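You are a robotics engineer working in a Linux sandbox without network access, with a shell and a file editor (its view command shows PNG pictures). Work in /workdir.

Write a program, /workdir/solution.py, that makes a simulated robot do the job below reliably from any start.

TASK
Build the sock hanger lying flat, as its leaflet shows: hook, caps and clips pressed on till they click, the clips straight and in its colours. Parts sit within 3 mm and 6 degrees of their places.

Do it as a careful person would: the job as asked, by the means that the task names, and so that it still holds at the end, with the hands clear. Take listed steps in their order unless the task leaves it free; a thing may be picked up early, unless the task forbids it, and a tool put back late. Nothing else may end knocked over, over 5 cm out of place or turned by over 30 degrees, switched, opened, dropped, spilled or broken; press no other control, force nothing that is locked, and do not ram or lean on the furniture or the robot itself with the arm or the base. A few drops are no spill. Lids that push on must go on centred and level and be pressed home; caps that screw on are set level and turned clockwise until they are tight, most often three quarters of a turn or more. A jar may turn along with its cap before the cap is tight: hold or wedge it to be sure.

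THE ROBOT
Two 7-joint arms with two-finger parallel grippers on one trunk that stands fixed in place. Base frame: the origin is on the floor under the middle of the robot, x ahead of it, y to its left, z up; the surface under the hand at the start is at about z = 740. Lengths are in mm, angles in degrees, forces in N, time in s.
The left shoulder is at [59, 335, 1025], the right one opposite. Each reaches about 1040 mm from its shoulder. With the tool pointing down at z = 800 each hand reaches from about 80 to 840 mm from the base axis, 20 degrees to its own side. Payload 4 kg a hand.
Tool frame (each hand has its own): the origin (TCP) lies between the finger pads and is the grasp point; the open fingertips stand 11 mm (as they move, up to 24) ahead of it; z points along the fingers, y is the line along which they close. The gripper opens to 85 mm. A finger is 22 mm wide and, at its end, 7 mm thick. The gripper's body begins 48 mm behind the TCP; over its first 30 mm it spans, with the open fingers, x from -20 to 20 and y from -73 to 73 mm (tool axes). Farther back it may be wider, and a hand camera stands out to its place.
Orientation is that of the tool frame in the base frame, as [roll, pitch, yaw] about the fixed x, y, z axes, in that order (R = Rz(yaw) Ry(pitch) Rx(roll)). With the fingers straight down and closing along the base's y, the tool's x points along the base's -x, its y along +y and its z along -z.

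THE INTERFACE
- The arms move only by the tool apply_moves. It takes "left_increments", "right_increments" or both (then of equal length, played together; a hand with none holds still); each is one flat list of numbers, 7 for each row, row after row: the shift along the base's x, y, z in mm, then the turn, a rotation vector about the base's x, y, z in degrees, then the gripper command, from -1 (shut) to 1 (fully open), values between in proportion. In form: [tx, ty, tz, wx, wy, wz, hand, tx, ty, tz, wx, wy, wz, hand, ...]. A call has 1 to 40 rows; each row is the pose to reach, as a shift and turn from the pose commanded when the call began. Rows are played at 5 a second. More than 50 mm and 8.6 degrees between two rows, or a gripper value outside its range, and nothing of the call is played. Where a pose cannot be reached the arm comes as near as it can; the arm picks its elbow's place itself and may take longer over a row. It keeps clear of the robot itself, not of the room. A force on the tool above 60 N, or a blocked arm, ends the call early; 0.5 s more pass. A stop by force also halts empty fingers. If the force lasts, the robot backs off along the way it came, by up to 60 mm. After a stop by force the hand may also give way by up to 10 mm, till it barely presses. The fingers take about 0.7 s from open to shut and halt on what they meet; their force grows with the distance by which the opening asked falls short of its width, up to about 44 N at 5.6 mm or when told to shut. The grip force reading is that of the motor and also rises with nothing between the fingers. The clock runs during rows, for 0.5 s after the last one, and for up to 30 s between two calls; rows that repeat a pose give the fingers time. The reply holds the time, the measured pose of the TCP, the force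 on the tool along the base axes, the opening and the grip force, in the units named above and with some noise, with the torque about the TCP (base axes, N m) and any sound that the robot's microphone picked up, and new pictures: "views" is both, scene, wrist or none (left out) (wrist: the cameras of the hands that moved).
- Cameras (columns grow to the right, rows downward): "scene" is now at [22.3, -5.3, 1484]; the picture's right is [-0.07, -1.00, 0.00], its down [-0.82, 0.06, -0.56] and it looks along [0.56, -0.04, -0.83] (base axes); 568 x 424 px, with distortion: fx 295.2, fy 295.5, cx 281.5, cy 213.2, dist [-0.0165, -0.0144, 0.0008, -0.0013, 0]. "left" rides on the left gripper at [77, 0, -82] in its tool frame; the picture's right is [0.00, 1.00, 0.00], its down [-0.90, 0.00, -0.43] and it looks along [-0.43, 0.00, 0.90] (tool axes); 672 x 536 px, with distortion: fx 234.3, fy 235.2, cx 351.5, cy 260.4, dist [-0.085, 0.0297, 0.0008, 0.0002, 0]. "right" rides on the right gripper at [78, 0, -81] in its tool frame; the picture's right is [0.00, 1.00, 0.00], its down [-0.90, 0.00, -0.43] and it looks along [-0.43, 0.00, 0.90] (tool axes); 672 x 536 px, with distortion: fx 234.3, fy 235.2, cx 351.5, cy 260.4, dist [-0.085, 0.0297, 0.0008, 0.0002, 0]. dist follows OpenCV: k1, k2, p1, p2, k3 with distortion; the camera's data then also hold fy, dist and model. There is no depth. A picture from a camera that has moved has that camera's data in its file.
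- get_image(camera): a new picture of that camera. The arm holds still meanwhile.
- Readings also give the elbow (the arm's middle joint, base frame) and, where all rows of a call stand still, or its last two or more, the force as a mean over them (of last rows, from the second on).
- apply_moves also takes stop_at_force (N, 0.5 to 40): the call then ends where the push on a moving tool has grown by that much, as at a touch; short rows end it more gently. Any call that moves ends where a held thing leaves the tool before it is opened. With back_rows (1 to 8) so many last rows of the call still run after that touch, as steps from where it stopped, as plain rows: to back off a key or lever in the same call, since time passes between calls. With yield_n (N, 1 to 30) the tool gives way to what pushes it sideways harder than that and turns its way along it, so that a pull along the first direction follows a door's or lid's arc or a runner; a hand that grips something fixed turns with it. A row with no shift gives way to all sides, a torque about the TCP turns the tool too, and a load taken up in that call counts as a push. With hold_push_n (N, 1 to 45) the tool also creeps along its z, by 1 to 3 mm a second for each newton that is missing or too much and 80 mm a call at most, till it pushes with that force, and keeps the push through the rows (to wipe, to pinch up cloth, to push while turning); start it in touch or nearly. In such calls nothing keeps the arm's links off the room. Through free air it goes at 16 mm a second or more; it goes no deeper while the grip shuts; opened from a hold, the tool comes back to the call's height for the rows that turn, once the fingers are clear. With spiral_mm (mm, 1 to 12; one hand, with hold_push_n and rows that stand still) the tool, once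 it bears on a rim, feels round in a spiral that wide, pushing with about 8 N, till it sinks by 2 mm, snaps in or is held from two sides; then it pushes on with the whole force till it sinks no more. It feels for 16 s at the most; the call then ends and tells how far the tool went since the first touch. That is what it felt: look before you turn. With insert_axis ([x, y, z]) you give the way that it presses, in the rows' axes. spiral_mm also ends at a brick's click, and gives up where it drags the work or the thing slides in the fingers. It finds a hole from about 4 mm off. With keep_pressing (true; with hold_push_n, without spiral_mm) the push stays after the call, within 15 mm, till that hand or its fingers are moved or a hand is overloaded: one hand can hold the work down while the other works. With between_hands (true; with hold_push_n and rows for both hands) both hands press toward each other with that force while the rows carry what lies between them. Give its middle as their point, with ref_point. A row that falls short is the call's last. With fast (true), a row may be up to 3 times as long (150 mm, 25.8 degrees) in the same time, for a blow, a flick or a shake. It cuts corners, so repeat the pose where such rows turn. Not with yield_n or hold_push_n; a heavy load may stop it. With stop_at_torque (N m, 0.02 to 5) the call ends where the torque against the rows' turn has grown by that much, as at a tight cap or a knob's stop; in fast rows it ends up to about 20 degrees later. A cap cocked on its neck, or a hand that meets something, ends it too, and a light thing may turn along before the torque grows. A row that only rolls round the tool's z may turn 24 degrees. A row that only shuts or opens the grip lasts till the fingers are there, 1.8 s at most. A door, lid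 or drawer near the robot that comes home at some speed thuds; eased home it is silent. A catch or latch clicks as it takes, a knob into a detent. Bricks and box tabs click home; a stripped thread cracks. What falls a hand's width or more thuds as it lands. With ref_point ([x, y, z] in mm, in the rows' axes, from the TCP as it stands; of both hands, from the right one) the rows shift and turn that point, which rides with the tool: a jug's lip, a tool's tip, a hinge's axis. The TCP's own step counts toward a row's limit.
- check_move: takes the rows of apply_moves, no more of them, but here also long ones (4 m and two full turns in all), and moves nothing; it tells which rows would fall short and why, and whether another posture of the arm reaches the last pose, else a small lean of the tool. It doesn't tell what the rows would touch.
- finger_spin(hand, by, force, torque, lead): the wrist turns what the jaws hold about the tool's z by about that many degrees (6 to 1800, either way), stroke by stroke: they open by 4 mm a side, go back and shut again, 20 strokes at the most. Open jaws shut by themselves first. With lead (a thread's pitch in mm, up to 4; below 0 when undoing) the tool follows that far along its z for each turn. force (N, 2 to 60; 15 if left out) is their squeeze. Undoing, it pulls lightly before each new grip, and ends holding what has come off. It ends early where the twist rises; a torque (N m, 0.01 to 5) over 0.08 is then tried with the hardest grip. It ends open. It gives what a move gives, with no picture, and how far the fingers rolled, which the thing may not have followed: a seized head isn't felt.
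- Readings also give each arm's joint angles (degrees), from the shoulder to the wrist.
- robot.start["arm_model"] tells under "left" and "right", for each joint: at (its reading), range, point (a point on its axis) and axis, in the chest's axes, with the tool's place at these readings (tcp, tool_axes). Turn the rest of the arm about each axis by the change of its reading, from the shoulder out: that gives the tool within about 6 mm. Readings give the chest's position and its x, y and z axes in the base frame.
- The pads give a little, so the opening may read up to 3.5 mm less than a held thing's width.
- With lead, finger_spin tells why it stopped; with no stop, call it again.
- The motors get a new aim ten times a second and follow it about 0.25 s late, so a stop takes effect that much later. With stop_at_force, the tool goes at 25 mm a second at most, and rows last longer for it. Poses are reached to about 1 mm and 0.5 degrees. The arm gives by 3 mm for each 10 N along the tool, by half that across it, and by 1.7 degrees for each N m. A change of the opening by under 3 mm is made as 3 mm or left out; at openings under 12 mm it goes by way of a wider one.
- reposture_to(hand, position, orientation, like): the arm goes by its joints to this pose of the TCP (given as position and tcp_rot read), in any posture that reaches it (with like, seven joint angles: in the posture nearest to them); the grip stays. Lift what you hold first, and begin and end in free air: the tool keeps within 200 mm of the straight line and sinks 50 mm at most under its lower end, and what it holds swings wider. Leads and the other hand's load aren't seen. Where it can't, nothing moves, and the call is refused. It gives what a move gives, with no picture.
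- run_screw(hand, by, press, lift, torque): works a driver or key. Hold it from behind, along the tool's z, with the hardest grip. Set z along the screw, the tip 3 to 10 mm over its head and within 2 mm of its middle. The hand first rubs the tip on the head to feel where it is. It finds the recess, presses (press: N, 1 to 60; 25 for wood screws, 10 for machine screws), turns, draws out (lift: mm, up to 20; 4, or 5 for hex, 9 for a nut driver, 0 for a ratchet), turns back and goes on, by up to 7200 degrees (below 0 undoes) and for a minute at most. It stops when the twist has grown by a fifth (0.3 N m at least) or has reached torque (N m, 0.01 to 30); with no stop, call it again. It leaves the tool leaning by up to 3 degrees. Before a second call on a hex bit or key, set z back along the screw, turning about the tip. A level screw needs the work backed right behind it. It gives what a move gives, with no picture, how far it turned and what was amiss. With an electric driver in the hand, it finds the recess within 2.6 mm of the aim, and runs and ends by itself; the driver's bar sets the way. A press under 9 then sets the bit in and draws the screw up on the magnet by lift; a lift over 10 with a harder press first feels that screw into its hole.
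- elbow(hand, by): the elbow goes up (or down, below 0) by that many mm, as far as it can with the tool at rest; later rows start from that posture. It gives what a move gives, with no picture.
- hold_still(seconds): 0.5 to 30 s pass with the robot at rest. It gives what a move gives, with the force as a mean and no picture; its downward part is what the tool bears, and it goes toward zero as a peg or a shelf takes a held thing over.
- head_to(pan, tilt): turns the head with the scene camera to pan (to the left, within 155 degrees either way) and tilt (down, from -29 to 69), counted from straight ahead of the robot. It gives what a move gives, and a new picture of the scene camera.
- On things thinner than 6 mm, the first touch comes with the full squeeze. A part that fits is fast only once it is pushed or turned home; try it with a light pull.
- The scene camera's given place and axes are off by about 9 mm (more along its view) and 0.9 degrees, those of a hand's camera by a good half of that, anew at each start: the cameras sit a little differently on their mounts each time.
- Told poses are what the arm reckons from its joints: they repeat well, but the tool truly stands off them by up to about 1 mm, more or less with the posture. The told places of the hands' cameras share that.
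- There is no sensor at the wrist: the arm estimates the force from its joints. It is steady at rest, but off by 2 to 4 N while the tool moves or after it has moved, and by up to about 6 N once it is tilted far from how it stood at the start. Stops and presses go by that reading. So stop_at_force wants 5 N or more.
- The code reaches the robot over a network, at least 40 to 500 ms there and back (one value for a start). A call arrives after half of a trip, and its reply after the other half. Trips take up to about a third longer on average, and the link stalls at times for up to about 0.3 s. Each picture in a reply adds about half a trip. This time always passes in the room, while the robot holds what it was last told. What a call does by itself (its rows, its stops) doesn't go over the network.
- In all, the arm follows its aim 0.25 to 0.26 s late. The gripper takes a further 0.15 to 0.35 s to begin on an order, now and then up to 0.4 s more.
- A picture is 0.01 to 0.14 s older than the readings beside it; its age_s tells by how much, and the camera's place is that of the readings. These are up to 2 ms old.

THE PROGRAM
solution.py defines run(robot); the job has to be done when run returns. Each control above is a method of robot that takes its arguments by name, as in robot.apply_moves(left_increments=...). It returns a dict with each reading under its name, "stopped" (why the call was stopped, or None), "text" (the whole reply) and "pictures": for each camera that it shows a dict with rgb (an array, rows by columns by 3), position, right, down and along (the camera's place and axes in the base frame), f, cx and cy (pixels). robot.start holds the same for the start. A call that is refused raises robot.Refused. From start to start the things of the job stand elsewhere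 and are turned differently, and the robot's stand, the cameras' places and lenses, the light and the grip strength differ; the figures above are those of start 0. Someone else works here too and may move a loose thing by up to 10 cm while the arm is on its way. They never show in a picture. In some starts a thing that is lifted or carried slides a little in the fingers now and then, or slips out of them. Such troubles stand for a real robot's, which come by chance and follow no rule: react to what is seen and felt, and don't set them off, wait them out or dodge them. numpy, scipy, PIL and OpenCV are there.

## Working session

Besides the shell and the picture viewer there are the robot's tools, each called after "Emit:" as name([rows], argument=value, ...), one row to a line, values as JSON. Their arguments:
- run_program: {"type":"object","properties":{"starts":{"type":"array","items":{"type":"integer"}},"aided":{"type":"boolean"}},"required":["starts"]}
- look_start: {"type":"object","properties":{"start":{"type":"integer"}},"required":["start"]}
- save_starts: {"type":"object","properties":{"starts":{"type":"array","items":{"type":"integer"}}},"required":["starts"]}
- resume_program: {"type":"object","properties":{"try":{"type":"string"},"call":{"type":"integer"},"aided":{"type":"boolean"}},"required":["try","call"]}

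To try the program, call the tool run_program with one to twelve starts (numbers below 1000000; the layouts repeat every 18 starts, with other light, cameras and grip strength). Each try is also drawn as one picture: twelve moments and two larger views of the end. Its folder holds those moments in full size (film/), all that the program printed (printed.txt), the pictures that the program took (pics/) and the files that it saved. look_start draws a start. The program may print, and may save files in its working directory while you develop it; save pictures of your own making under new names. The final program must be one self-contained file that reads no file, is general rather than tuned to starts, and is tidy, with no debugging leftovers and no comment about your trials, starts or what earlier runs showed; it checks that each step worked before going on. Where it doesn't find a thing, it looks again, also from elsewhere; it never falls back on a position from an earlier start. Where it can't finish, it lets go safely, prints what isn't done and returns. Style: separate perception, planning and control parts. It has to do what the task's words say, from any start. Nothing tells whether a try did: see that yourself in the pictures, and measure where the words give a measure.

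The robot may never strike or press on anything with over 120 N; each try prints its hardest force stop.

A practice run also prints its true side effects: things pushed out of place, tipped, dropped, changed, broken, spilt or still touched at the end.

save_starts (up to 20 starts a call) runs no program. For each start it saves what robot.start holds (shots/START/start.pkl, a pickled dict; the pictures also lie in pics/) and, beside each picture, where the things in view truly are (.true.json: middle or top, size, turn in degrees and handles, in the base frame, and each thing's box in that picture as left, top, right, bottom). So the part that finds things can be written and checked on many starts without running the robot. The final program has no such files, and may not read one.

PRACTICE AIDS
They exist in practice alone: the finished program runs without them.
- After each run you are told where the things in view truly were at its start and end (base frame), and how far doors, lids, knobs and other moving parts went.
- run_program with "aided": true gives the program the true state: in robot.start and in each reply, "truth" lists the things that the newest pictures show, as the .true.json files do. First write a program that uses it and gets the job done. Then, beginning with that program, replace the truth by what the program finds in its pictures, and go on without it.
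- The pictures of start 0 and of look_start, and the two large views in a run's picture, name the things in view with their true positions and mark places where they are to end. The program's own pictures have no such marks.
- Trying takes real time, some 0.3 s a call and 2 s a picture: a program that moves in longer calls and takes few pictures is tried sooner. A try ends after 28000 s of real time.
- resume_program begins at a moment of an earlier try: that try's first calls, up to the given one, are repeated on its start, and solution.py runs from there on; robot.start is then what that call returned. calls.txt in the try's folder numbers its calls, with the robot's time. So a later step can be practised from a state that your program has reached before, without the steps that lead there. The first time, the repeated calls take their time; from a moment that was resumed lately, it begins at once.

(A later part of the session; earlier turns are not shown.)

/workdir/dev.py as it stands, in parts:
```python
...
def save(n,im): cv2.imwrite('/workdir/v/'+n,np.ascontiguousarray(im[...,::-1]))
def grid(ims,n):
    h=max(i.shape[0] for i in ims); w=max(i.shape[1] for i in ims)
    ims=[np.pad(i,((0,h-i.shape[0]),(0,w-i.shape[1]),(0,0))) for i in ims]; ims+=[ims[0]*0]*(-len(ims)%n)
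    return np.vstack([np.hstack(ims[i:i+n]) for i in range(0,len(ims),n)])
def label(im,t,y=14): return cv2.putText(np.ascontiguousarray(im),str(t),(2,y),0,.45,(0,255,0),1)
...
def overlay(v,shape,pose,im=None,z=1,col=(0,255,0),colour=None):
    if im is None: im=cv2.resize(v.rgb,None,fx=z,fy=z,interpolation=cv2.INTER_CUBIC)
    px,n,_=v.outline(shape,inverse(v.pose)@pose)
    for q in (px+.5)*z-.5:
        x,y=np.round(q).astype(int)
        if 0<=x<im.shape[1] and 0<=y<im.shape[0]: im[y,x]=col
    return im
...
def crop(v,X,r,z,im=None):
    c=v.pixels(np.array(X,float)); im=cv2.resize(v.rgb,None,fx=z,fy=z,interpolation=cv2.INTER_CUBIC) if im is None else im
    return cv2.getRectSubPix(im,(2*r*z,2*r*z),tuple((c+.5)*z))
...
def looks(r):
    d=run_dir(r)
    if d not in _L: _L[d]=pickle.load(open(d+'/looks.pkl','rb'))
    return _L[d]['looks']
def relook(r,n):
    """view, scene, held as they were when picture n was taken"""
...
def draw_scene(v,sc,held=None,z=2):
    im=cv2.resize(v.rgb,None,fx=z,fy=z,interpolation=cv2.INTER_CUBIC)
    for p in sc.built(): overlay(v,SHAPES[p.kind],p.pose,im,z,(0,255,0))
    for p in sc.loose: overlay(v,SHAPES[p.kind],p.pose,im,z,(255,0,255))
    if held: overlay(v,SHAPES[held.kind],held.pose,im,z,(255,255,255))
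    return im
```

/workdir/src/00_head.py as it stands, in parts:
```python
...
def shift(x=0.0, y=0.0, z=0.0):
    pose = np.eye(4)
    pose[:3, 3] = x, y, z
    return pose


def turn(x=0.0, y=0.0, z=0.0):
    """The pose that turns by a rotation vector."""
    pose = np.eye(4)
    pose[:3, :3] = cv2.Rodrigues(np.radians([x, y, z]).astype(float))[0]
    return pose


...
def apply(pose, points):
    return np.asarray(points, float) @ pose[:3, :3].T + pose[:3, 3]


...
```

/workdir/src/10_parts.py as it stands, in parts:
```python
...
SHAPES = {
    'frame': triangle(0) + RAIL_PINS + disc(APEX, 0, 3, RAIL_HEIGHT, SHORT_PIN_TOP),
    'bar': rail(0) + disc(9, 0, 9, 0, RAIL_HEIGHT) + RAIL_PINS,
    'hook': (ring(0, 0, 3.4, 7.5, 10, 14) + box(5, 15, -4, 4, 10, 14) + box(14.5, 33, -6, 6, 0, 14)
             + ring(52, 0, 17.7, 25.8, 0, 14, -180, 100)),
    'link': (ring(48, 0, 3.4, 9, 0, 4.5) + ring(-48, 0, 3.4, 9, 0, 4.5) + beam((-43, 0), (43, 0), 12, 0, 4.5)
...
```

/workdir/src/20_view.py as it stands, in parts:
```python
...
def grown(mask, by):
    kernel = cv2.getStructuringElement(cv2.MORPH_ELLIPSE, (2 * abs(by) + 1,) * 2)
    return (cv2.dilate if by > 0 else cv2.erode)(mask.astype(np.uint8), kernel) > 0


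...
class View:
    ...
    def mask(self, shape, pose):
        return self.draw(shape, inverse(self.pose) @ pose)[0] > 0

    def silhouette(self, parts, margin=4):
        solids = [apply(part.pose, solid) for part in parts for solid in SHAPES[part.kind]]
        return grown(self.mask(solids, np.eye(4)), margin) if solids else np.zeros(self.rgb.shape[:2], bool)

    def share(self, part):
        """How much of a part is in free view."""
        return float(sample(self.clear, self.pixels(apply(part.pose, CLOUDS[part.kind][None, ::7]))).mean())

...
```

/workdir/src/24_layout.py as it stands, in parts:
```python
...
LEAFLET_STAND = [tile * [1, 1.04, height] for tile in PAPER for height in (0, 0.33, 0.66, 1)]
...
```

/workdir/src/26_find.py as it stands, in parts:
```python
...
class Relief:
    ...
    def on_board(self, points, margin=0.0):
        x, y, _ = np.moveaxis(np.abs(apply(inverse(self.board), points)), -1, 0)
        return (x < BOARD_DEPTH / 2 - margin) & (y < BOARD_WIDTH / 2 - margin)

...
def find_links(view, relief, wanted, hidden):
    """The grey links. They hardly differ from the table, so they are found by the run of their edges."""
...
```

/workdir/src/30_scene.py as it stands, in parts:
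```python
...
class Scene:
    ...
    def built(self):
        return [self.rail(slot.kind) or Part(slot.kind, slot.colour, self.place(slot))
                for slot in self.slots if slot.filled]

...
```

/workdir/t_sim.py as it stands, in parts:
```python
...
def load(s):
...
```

View /workdir/v/a.png

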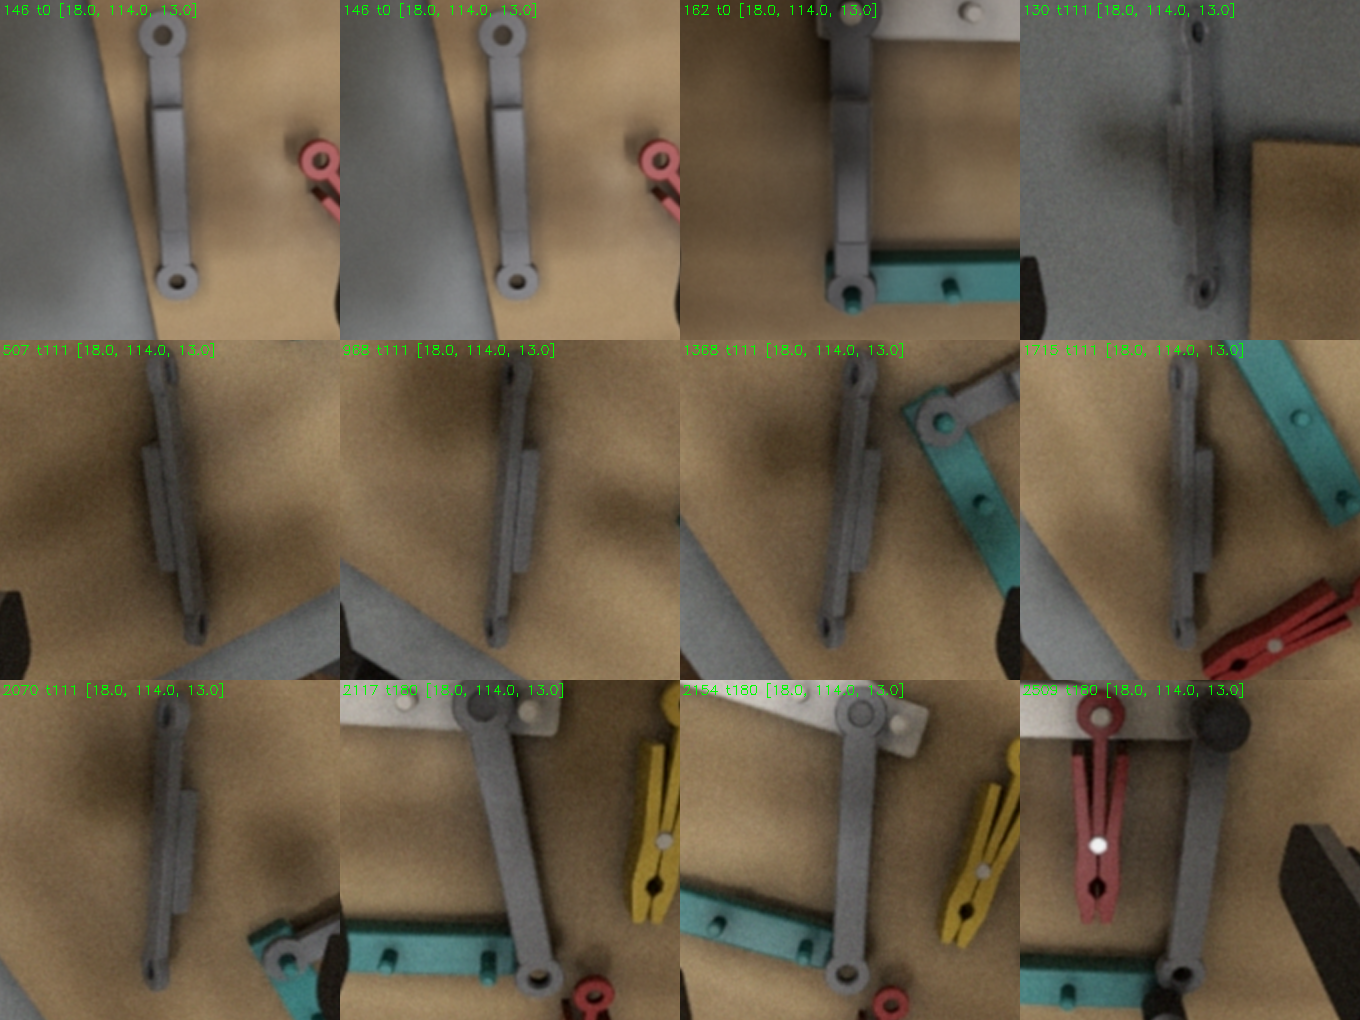

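```bash
cd /workdir && ./lg 019_start5 3944 3990; ./lg 019_start5 4061 4075
```

```text
 #2169 picture 2170_right
 observe view2170 [ 553.33 -354.28 753.54] 110 (1.7s)
 fresh grey link r0 [553.9 -354.6 748.5 h29.0] s0.67 moved [ 0.58 -0.35 0. ]
< next_plan Plan(right G(grey link r0 [553.9 -354.6 748.5 h29.0] s0.67 tool[551.9 -355.7 776.8 y29.0 p12.0 r-0.0] w12.0 o28.0) -> <the right link>) (0.0s)
> pick G(grey link r0 [553.9 -354.6 748.5 h29.0] s0.67 tool[551.9 -355.7 776.8 y29.0 p12.0 r-0.0] w12.0 o28.0)
 #2170 3935s r 5 [552.3 -356.0 800.4 y29.2 p11.8 r0.2] F [ 0. -2. 2.] w28.0
 #2171 3937s r 7 [551.6 -355.8 777.1 y29.2 p11.8 r0.2] F [ 0. -1. -0.] w28.0 s8
 #2172 3939s r 1 [551.5 -355.7 777.2 y29.3 p12.0 r-0.3] F [-1. -0. 1.] w12.0
 #2173 3941s r 6 [551.8 -355.7 819.0 y29.3 p12.0 r-0.3] F [ 1. -3. 1.] w12.0
> mount <the right link>
 #2174 3943s r 8 [607.5 -259.7 809.0 y1.2 p12.0 r-0.1] F [-0. -2. 2.] w12.0
 #2175 picture 2176_right
 held grey link r0 [610.1 -260.3 782.6 h0.8 t3.5] s0.65 moved [ 0. -0.69 2.26] [-0.22 -3.46 -0.19]
 track frame 0.98 [694.0 -72.8 748.5 h1.3] moved [-0.4 0.4 0.0 h0.1]
 track bar 0.96 [600.3 -68.5 748.5 h2.8] moved [-1.3 0.4 0.0 h-0.0]
 > thread_link <the right link> 3
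 #2176 3945s r 5 [652.2 -216.9 810.5 y1.6 p13.4 r-0.0] F [ 0. -0. 1.] w12.0
 > thread [652.2 -216.7 805.0 y1.8 p13.5 r-0.1] [652.2 -216.7 796.5 y1.8 p13.5 r-0.1] 3
 #2177 3946s r 2 [651.8 -216.8 804.7 y1.7 p13.7 r-0.3] F [-0. 0. 2.] w12.0
 #2178 3948s r 7 [652.5 -216.7 796.3 y1.7 p13.7 r-0.3] F [ 0. -1. 1.] w12.0 s8
 < thread True (0.0s)
 > thread [646.0 -223.4 796.5 y1.8 p13.5 r-0.1] [648.4 -223.3 785.6 y1.8 p8.5 r-0.1] 6
 #2179 3948s r 2 [646.5 -223.0 796.7 y2.0 p13.5 r-0.0] F [ 1. -0. 2.] w12.0
 #2180 3950s r 5 [645.7 -223.8 797.3 y2.0 p13.5 r-0.0] F [ 0. -1. 1.] w12.0
 #2181 3952s r 9 [648.7 -223.2 789.5 y1.7 p8.1 r0.1] F [-2. -1. 8.] w12.0 s8
 < thread True (0.0s)
 #2182 3954s r 3 [649.1 -223.2 789.3 y1.7 p8.0 r0.1] F [-3. -2. 11.] w12.0 s8
 < thread_link True (0.1s)
 #2183 3955s r 1 [648.7 -223.4 789.2 y1.7 p7.8 r0.2] F [-1. -1. 2.] w20.8
 #2184 3957s r 6 [648.4 -222.7 810.7 y1.7 p8.2 r-0.1] F [ 0. -1. 0.] w20.8
 #2185 3959s r 1 [648.4 -222.7 810.6 y1.7 p8.2 r-0.2] F [ 0. -1. 0.] w85.2
 #2186 picture 2187_right
 track frame 0.95 [694.8 -72.9 748.5 h1.4] moved [0.8 -0.1 0.0 h0.1]
 seat the right link [-0.1 -0.2 0.0 h-0.8]
 > fill <the right link> grey link r0 [649.5 -223.9 758.5 h1.3] s0.67
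< next_plan Plan(right G(black cap r0 [858.9 -236.8 739.5 h0.0] s0.98 tool[854.9 -236.8 767.8 y-0.0 p20.0 r-0.0] w16.0 o32.0) -> <the frame's right cap>) (0.1s)
> look_at black cap r0 [858.9 -236.8 739.5 h0.0] s0.98 -0.00
 #2187 3961s r 6 [834.6 -238.6 823.6 y-0.3 p21.8 r1.5] F [ 0. -2. 0.] w85.2
 #2188 picture 2189_right
 observe view2189 [ 858.92 -236.79 745.54] 110 (0.2s)
 fresh black cap r0 [858.3 -236.1 739.5 h0.0] s0.98 moved [-0.63 0.66 0. ]
< next_plan Plan(right G(black cap r0 [858.3 -236.1 739.5 h0.0] s0.98 tool[854.3 -236.1 767.8 y-0.0 p20.0 r-0.0] w16.0 o32.0) -> <the frame's right cap>) (0.0s)
> pick G(black cap r0 [858.3 -236.1 739.5 h0.0] s0.98 tool[854.3 -236.1 767.8 y-0.0 p20.0 r-0.0] w16.0 o32.0)
 #2189 3963s r 5 [854.2 -236.7 790.9 y-0.1 p20.0 r0.2] F [-0. -1. 1.] w31.6
> pick G(black cap r0 [730.3 -391.6 748.5 h0.0] s0.96 tool[728.0 -391.6 776.3 y-0.0 p12.0 r-0.0] w16.0 o32.0)
 #2229 4026s r 5 [727.5 -391.4 799.9 y-0.1 p11.9 r0.1] F [-0. -2. 1.] w32.4
 #2230 4028s r 7 [728.1 -391.4 776.4 y-0.1 p11.9 r0.1] F [-1. -1. 1.] w32.4 s8
 #2231 4029s r 1 [728.2 -391.5 776.8 y-0.1 p11.9 r0.1] F [-1. -1. 1.] w16.0
 #2232 4031s r 6 [728.4 -392.2 818.9 y-0.1 p11.9 r0.1] F [-0. -2. 1.] w16.0
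> mount <the bar's right cap>
 #2233 4034s r 9 [606.6 -242.6 814.5 y2.7 p11.9 r0.2] F [-1. -1. -1.] w16.0
 #2234 picture 2235_right
 held black cap r0 [608.9 -243.0 785.9 h2.8 t0.1] s0.97 moved [ 0.2 -0.52 -0.31] [-0. 0. -0.]
 track bar 0.92 [599.7 -66.2 748.5 h2.8] moved [-0.4 2.3 0.0 h-0.1]
 #2235 4035s r 3 [604.7 -215.8 812.8 y2.8 p12.0 r-0.4] F [ 0. -1. 1.] w16.0
 > thread [604.7 -215.6 803.1 y2.7 p11.9 r0.1] [604.7 -215.6 792.1 y2.7 p11.9 r0.1] 3
 #2236 4036s r 2 [604.7 -215.3 805.2 y2.7 p12.0 r0.1] F [ 0. -2. 5.] w16.0
 #2237 4038s r 10 [605.7 -215.3 804.9 y2.7 p12.1 r0.2] F [ 1. -0. 2.] w16.0 s8 STOP es on the row's line, as far along as the tool got
 #2238 4039s r 2 [605.6 -215.3 804.8 y2.7 p12.0 r0.1] F [ 1. -0. 3.] w16.0
```

```bash
cd /workdir && cat > t_tmp.py <<'EOF'
from dev import *
ims=[]
L=[l['n'] for l in looks('019_start5') if 2165<l['n']<2240]; print(L)
for n in L[:8]:
    v,sc,h=relook('019_start5',n); ims.append(label(draw_scene(v,sc,h,1)[:420,100:600],n))
    print(n,[(t['name'][:10],t['centre'],t['yaw'],t.get('tilt')) for t in v.truth if any(k in t['name'] for k in ('link','bar','frame'))])
save('a.png',grid(ims,3))
EOF
python3 t_tmp.py
```

```text
[2170, 2176, 2187, 2189, 2195, 2206, 2215, 2217, 2223, 2229, 2235]
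2170 [('white hang', [719.0, -71.0, 760.0], -89.0, 0), ('teal hange', [604.0, -67.0, 760.0], -87.0, 0), ('grey hange', [641.0, 81.0, 765.0], 88.0, 0), ('grey hange', [553.0, -353.0, 755.0], 119.0, 180)]
2176 [('white hang', [719.0, -71.0, 760.0], -89.0, 0), ('teal hange', [604.0, -67.0, 760.0], -87.0, 0), ('grey hange', [641.0, 81.0, 765.0], 88.0, 0), ('grey hange', [609.0, -259.0, 787.0], 91.0, 180)]
2187 [('white hang', [719.0, -71.0, 760.0], -89.0, 0), ('teal hange', [604.0, -67.0, 760.0], -87.0, 0), ('grey hange', [641.0, 81.0, 765.0], 88.0, 0), ('grey hange', [649.0, -222.0, 765.0], 91.0, 170)]
2189 [('white hang', [719.0, -71.0, 760.0], -89.0, 0), ('teal hange', [604.0, -67.0, 760.0], -87.0, 0), ('grey hange', [641.0, 81.0, 765.0], 88.0, 0), ('grey hange', [649.0, -222.0, 765.0], 91.0, 170)]
2195 [('white hang', [719.0, -71.0, 760.0], -89.0, 0), ('teal hange', [604.0, -67.0, 760.0], -87.0, 0), ('grey hange', [641.0, 81.0, 765.0], 88.0, 0), ('grey hange', [649.0, -222.0, 765.0], 91.0, 170)]
2206 [('white hang', [719.0, -71.0, 760.0], -88.0, 0), ('teal hange', [604.0, -66.0, 760.0], -87.0, 0), ('grey hange', [640.0, 80.0, 765.0], 87.0, 0), ('grey hange', [651.0, -223.0, 765.0], 91.0, 171)]
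2215 [('white hang', [720.0, -71.0, 764.0], -87.0, 2), ('teal hange', [604.0, -66.0, 760.0], -87.0, 0), ('grey hange', [640.0, 81.0, 766.0], 86.0, 1), ('grey hange', [653.0, -224.0, 768.0], 91.0, 177)]
2217 [('white hang', [720.0, -71.0, 764.0], -87.0, 2), ('teal hange', [604.0, -66.0, 760.0], -87.0, 0), ('grey hange', [640.0, 81.0, 766.0], 86.0, 1), ('grey hange', [653.0, -224.0, 768.0], 91.0, 177)]
```

View /workdir/v/a.png

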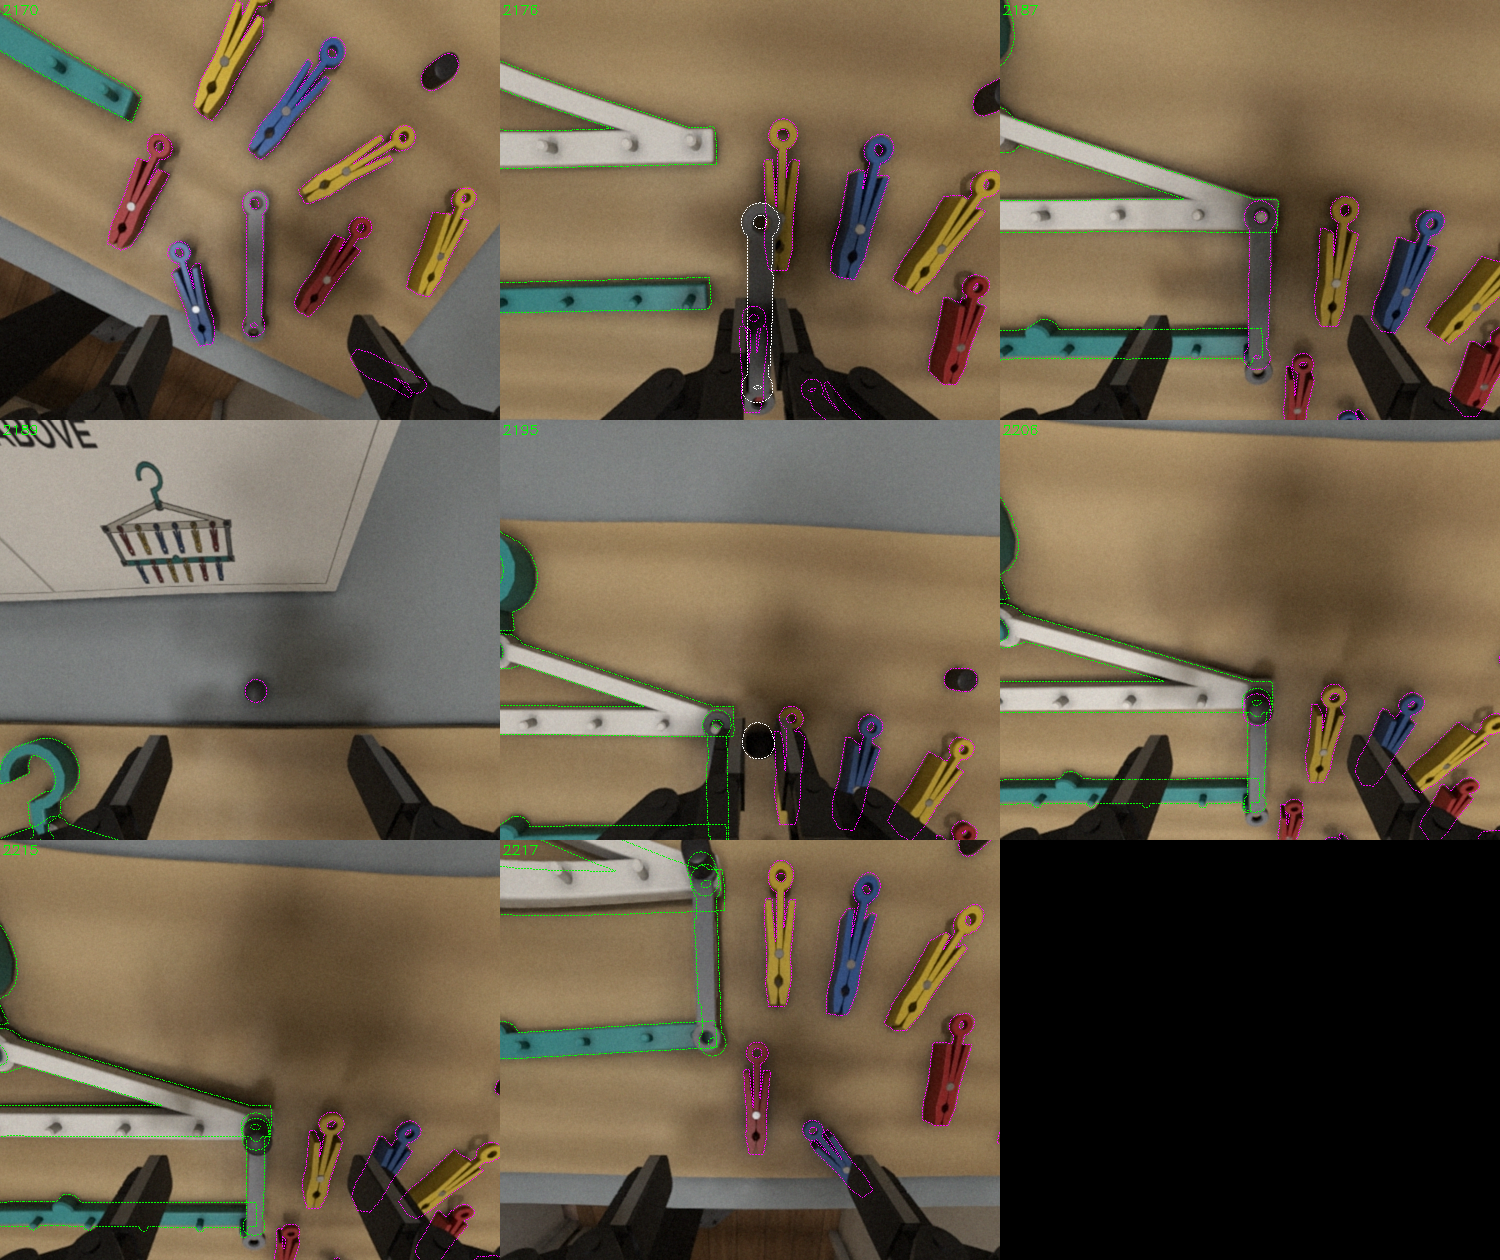

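```bash
cd /workdir && cat > t_lk_data.py <<'EOF'
from dev import *
out=[]
for run in ('019_start5','019_start0','019_start3','019_start4','019_start6','019_start9','018_start1','018_start2'):
    seen=set()
    for l in looks(run):
        if not l['truth'] or l['held'] or not l['scene'] or l['scene']['leaflet'] is None: continue
        if all(f for c,f in l['scene']['slots'] if c=='grey') and l['scene']['slots']: continue
        for t in l['truth']:
            if 'link' in t['name'] and np.linalg.norm(np.array(t['centre'][:2])-l['tool'][:2,3])<130 and t['centre'][2]<762:
                key=tuple(np.round(l['tool'][:3,3]/25))+(round(t['yaw']/20),t.get('tilt',0))
                if key in seen: continue
                seen.add(key); out.append((run,l['n'],t))
pickle.dump(out,open('data/links.pkl','wb'))
import collections; print(len(out),collections.Counter(t.get('tilt',0) for _,_,t in out))
EOF
python3 t_lk_data.py; cat > t_lk.py <<'EOF'
from dev import *
D=pickle.load(open('data/links.pkl','rb'))
def case(i):
    run,n,t=D[i]; v,sc,h=relook(run,n); relief=sc.relief(sc.built()); c=np.array(t['centre'],float)
    hidden=grown(v.mask(LEAFLET_STAND,sc.leaflet),6)|v.silhouette(sc.built()+[p for p in sc.loose if p.kind!='link'])
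    return v,sc,relief,hidden,c,t
def one(i):
    v,sc,relief,hidden,c,t=case(i)
    ps=find_links(v,relief,lambda P:np.linalg.norm((P-c)[...,:2],axis=-1)<40,hidden)
    ob=bool(relief.on_board(apply(shift(*c)@turn(z=t['yaw']+90),[[57,9,0],[-57,9,0],[57,-9,0],[-57,-9,0]])).all())
    if not ps: return i,t.get('tilt',0),ob,None,crop(v,c,85,2)
    p=ps[0]; im=crop(v,c,85,2,overlay(v,SHAPES['link'],p.pose,None,2))
    return i,t.get('tilt',0),ob,(p.rest,round(float(p.score),2),round(float(np.linalg.norm((apply(p.pose,[0,0,6.5])-c)[:2])),1),round(v.share(p),2)),im
if __name__=='__main__':
    import multiprocessing as mp
    cv2.setNumThreads(1)
    R=mp.Pool(2).map(one,range(len(D)))
    pickle.dump(R,open('/tmp/lk.pkl','wb'))
    for name,f in (('up',lambda t:t<45),('side',lambda t:45<=t<150),('down',lambda t:t>=150)):
        for ob in (True,False):
            print(name,'board' if ob else 'off',' '.join(f'{r[0]}:'+('-' if r[3] is None else f'r{r[3][0]}/{r[3][1]}/{r[3][2]}'+('' if r[3][3]>.8 else '(hid)')) for r in R if f(r[1]) and r[2]==ob))
EOF
time python3 t_lk.py
```

```text
67 Counter({111: 35, 0: 23, 180: 6, 7: 1, 5: 1, 23: 1})
up board 2:r0/0.73/1.0 42:r0/0.79/0.2 44:r0/0.81/0.2 46:r0/0.73/0.6 48:r0/0.74/1.1 50:r0/0.77/0.2 52:r0/0.73/1.0 53:r0/0.81/0.3 55:r0/0.81/0.3 56:r0/0.82/0.6 58:r0/0.8/0.3 60:r0/0.78/0.9 62:r0/0.73/0.1 64:r0/0.76/0.4 66:r0/0.71/0.3
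up off 43:r0/0.74/0.3 45:r0/0.73/0.3 47:r0/0.82/0.1 49:r0/0.73/0.7 51:r0/0.81/0.2 54:r0/0.85/0.4 57:r0/0.82/0.7 59:r0/0.88/1.1 61:r0/0.8/0.3 63:r0/0.76/0.9 65:r0/0.82/0.4
side board 4:r2/0.41/7.3 5:r1/0.75/2.3 6:r2/0.75/2.3 7:r1/0.83/1.7 8:r1/0.81/1.9 9:r1/0.43/2.1 10:r1/0.79/1.9 11:r1/0.84/1.6 12:r1/0.81/1.6 13:r1/0.79/2.1 14:r0/0.39/3.7 15:r1/0.78/2.1 16:r1/0.84/1.2 17:r1/0.79/2.2 18:r1/0.82/1.3 19:r1/0.81/1.6 20:r1/0.74/1.7 21:r1/0.83/1.2 22:r1/0.83/1.2 23:r1/0.8/1.1 24:- 25:- 26:r0/0.38/12.9 27:- 28:- 29:- 30:r1/0.84/1.3 31:r1/0.78/1.5 32:- 33:- 34:r2/0.36/1.7 35:r0/0.33/3.8
side off 0:r0/0.65/7.5 1:r0/0.71/0.4 3:r0/0.6/6.3
down board 36:- 37:- 38:r0/0.47/6.3 39:- 40:r0/0.73/8.0 41:r0/0.67/1.9
down off 
real	0m24.582s
user	0m44.013s
sys	0m1.431s
```

```bash
cd /workdir && cat > t_tmp.py <<'EOF'
from dev import *
R=pickle.load(open('/tmp/lk.pkl','rb'))
save('a.png',grid([label(R[i][4],f'{i} {R[i][3]}') for i in (4,9,14,24,26,27,34,35,7,36,38,41)],4))
EOF
python3 t_tmp.py
```

```text
(no output)
```

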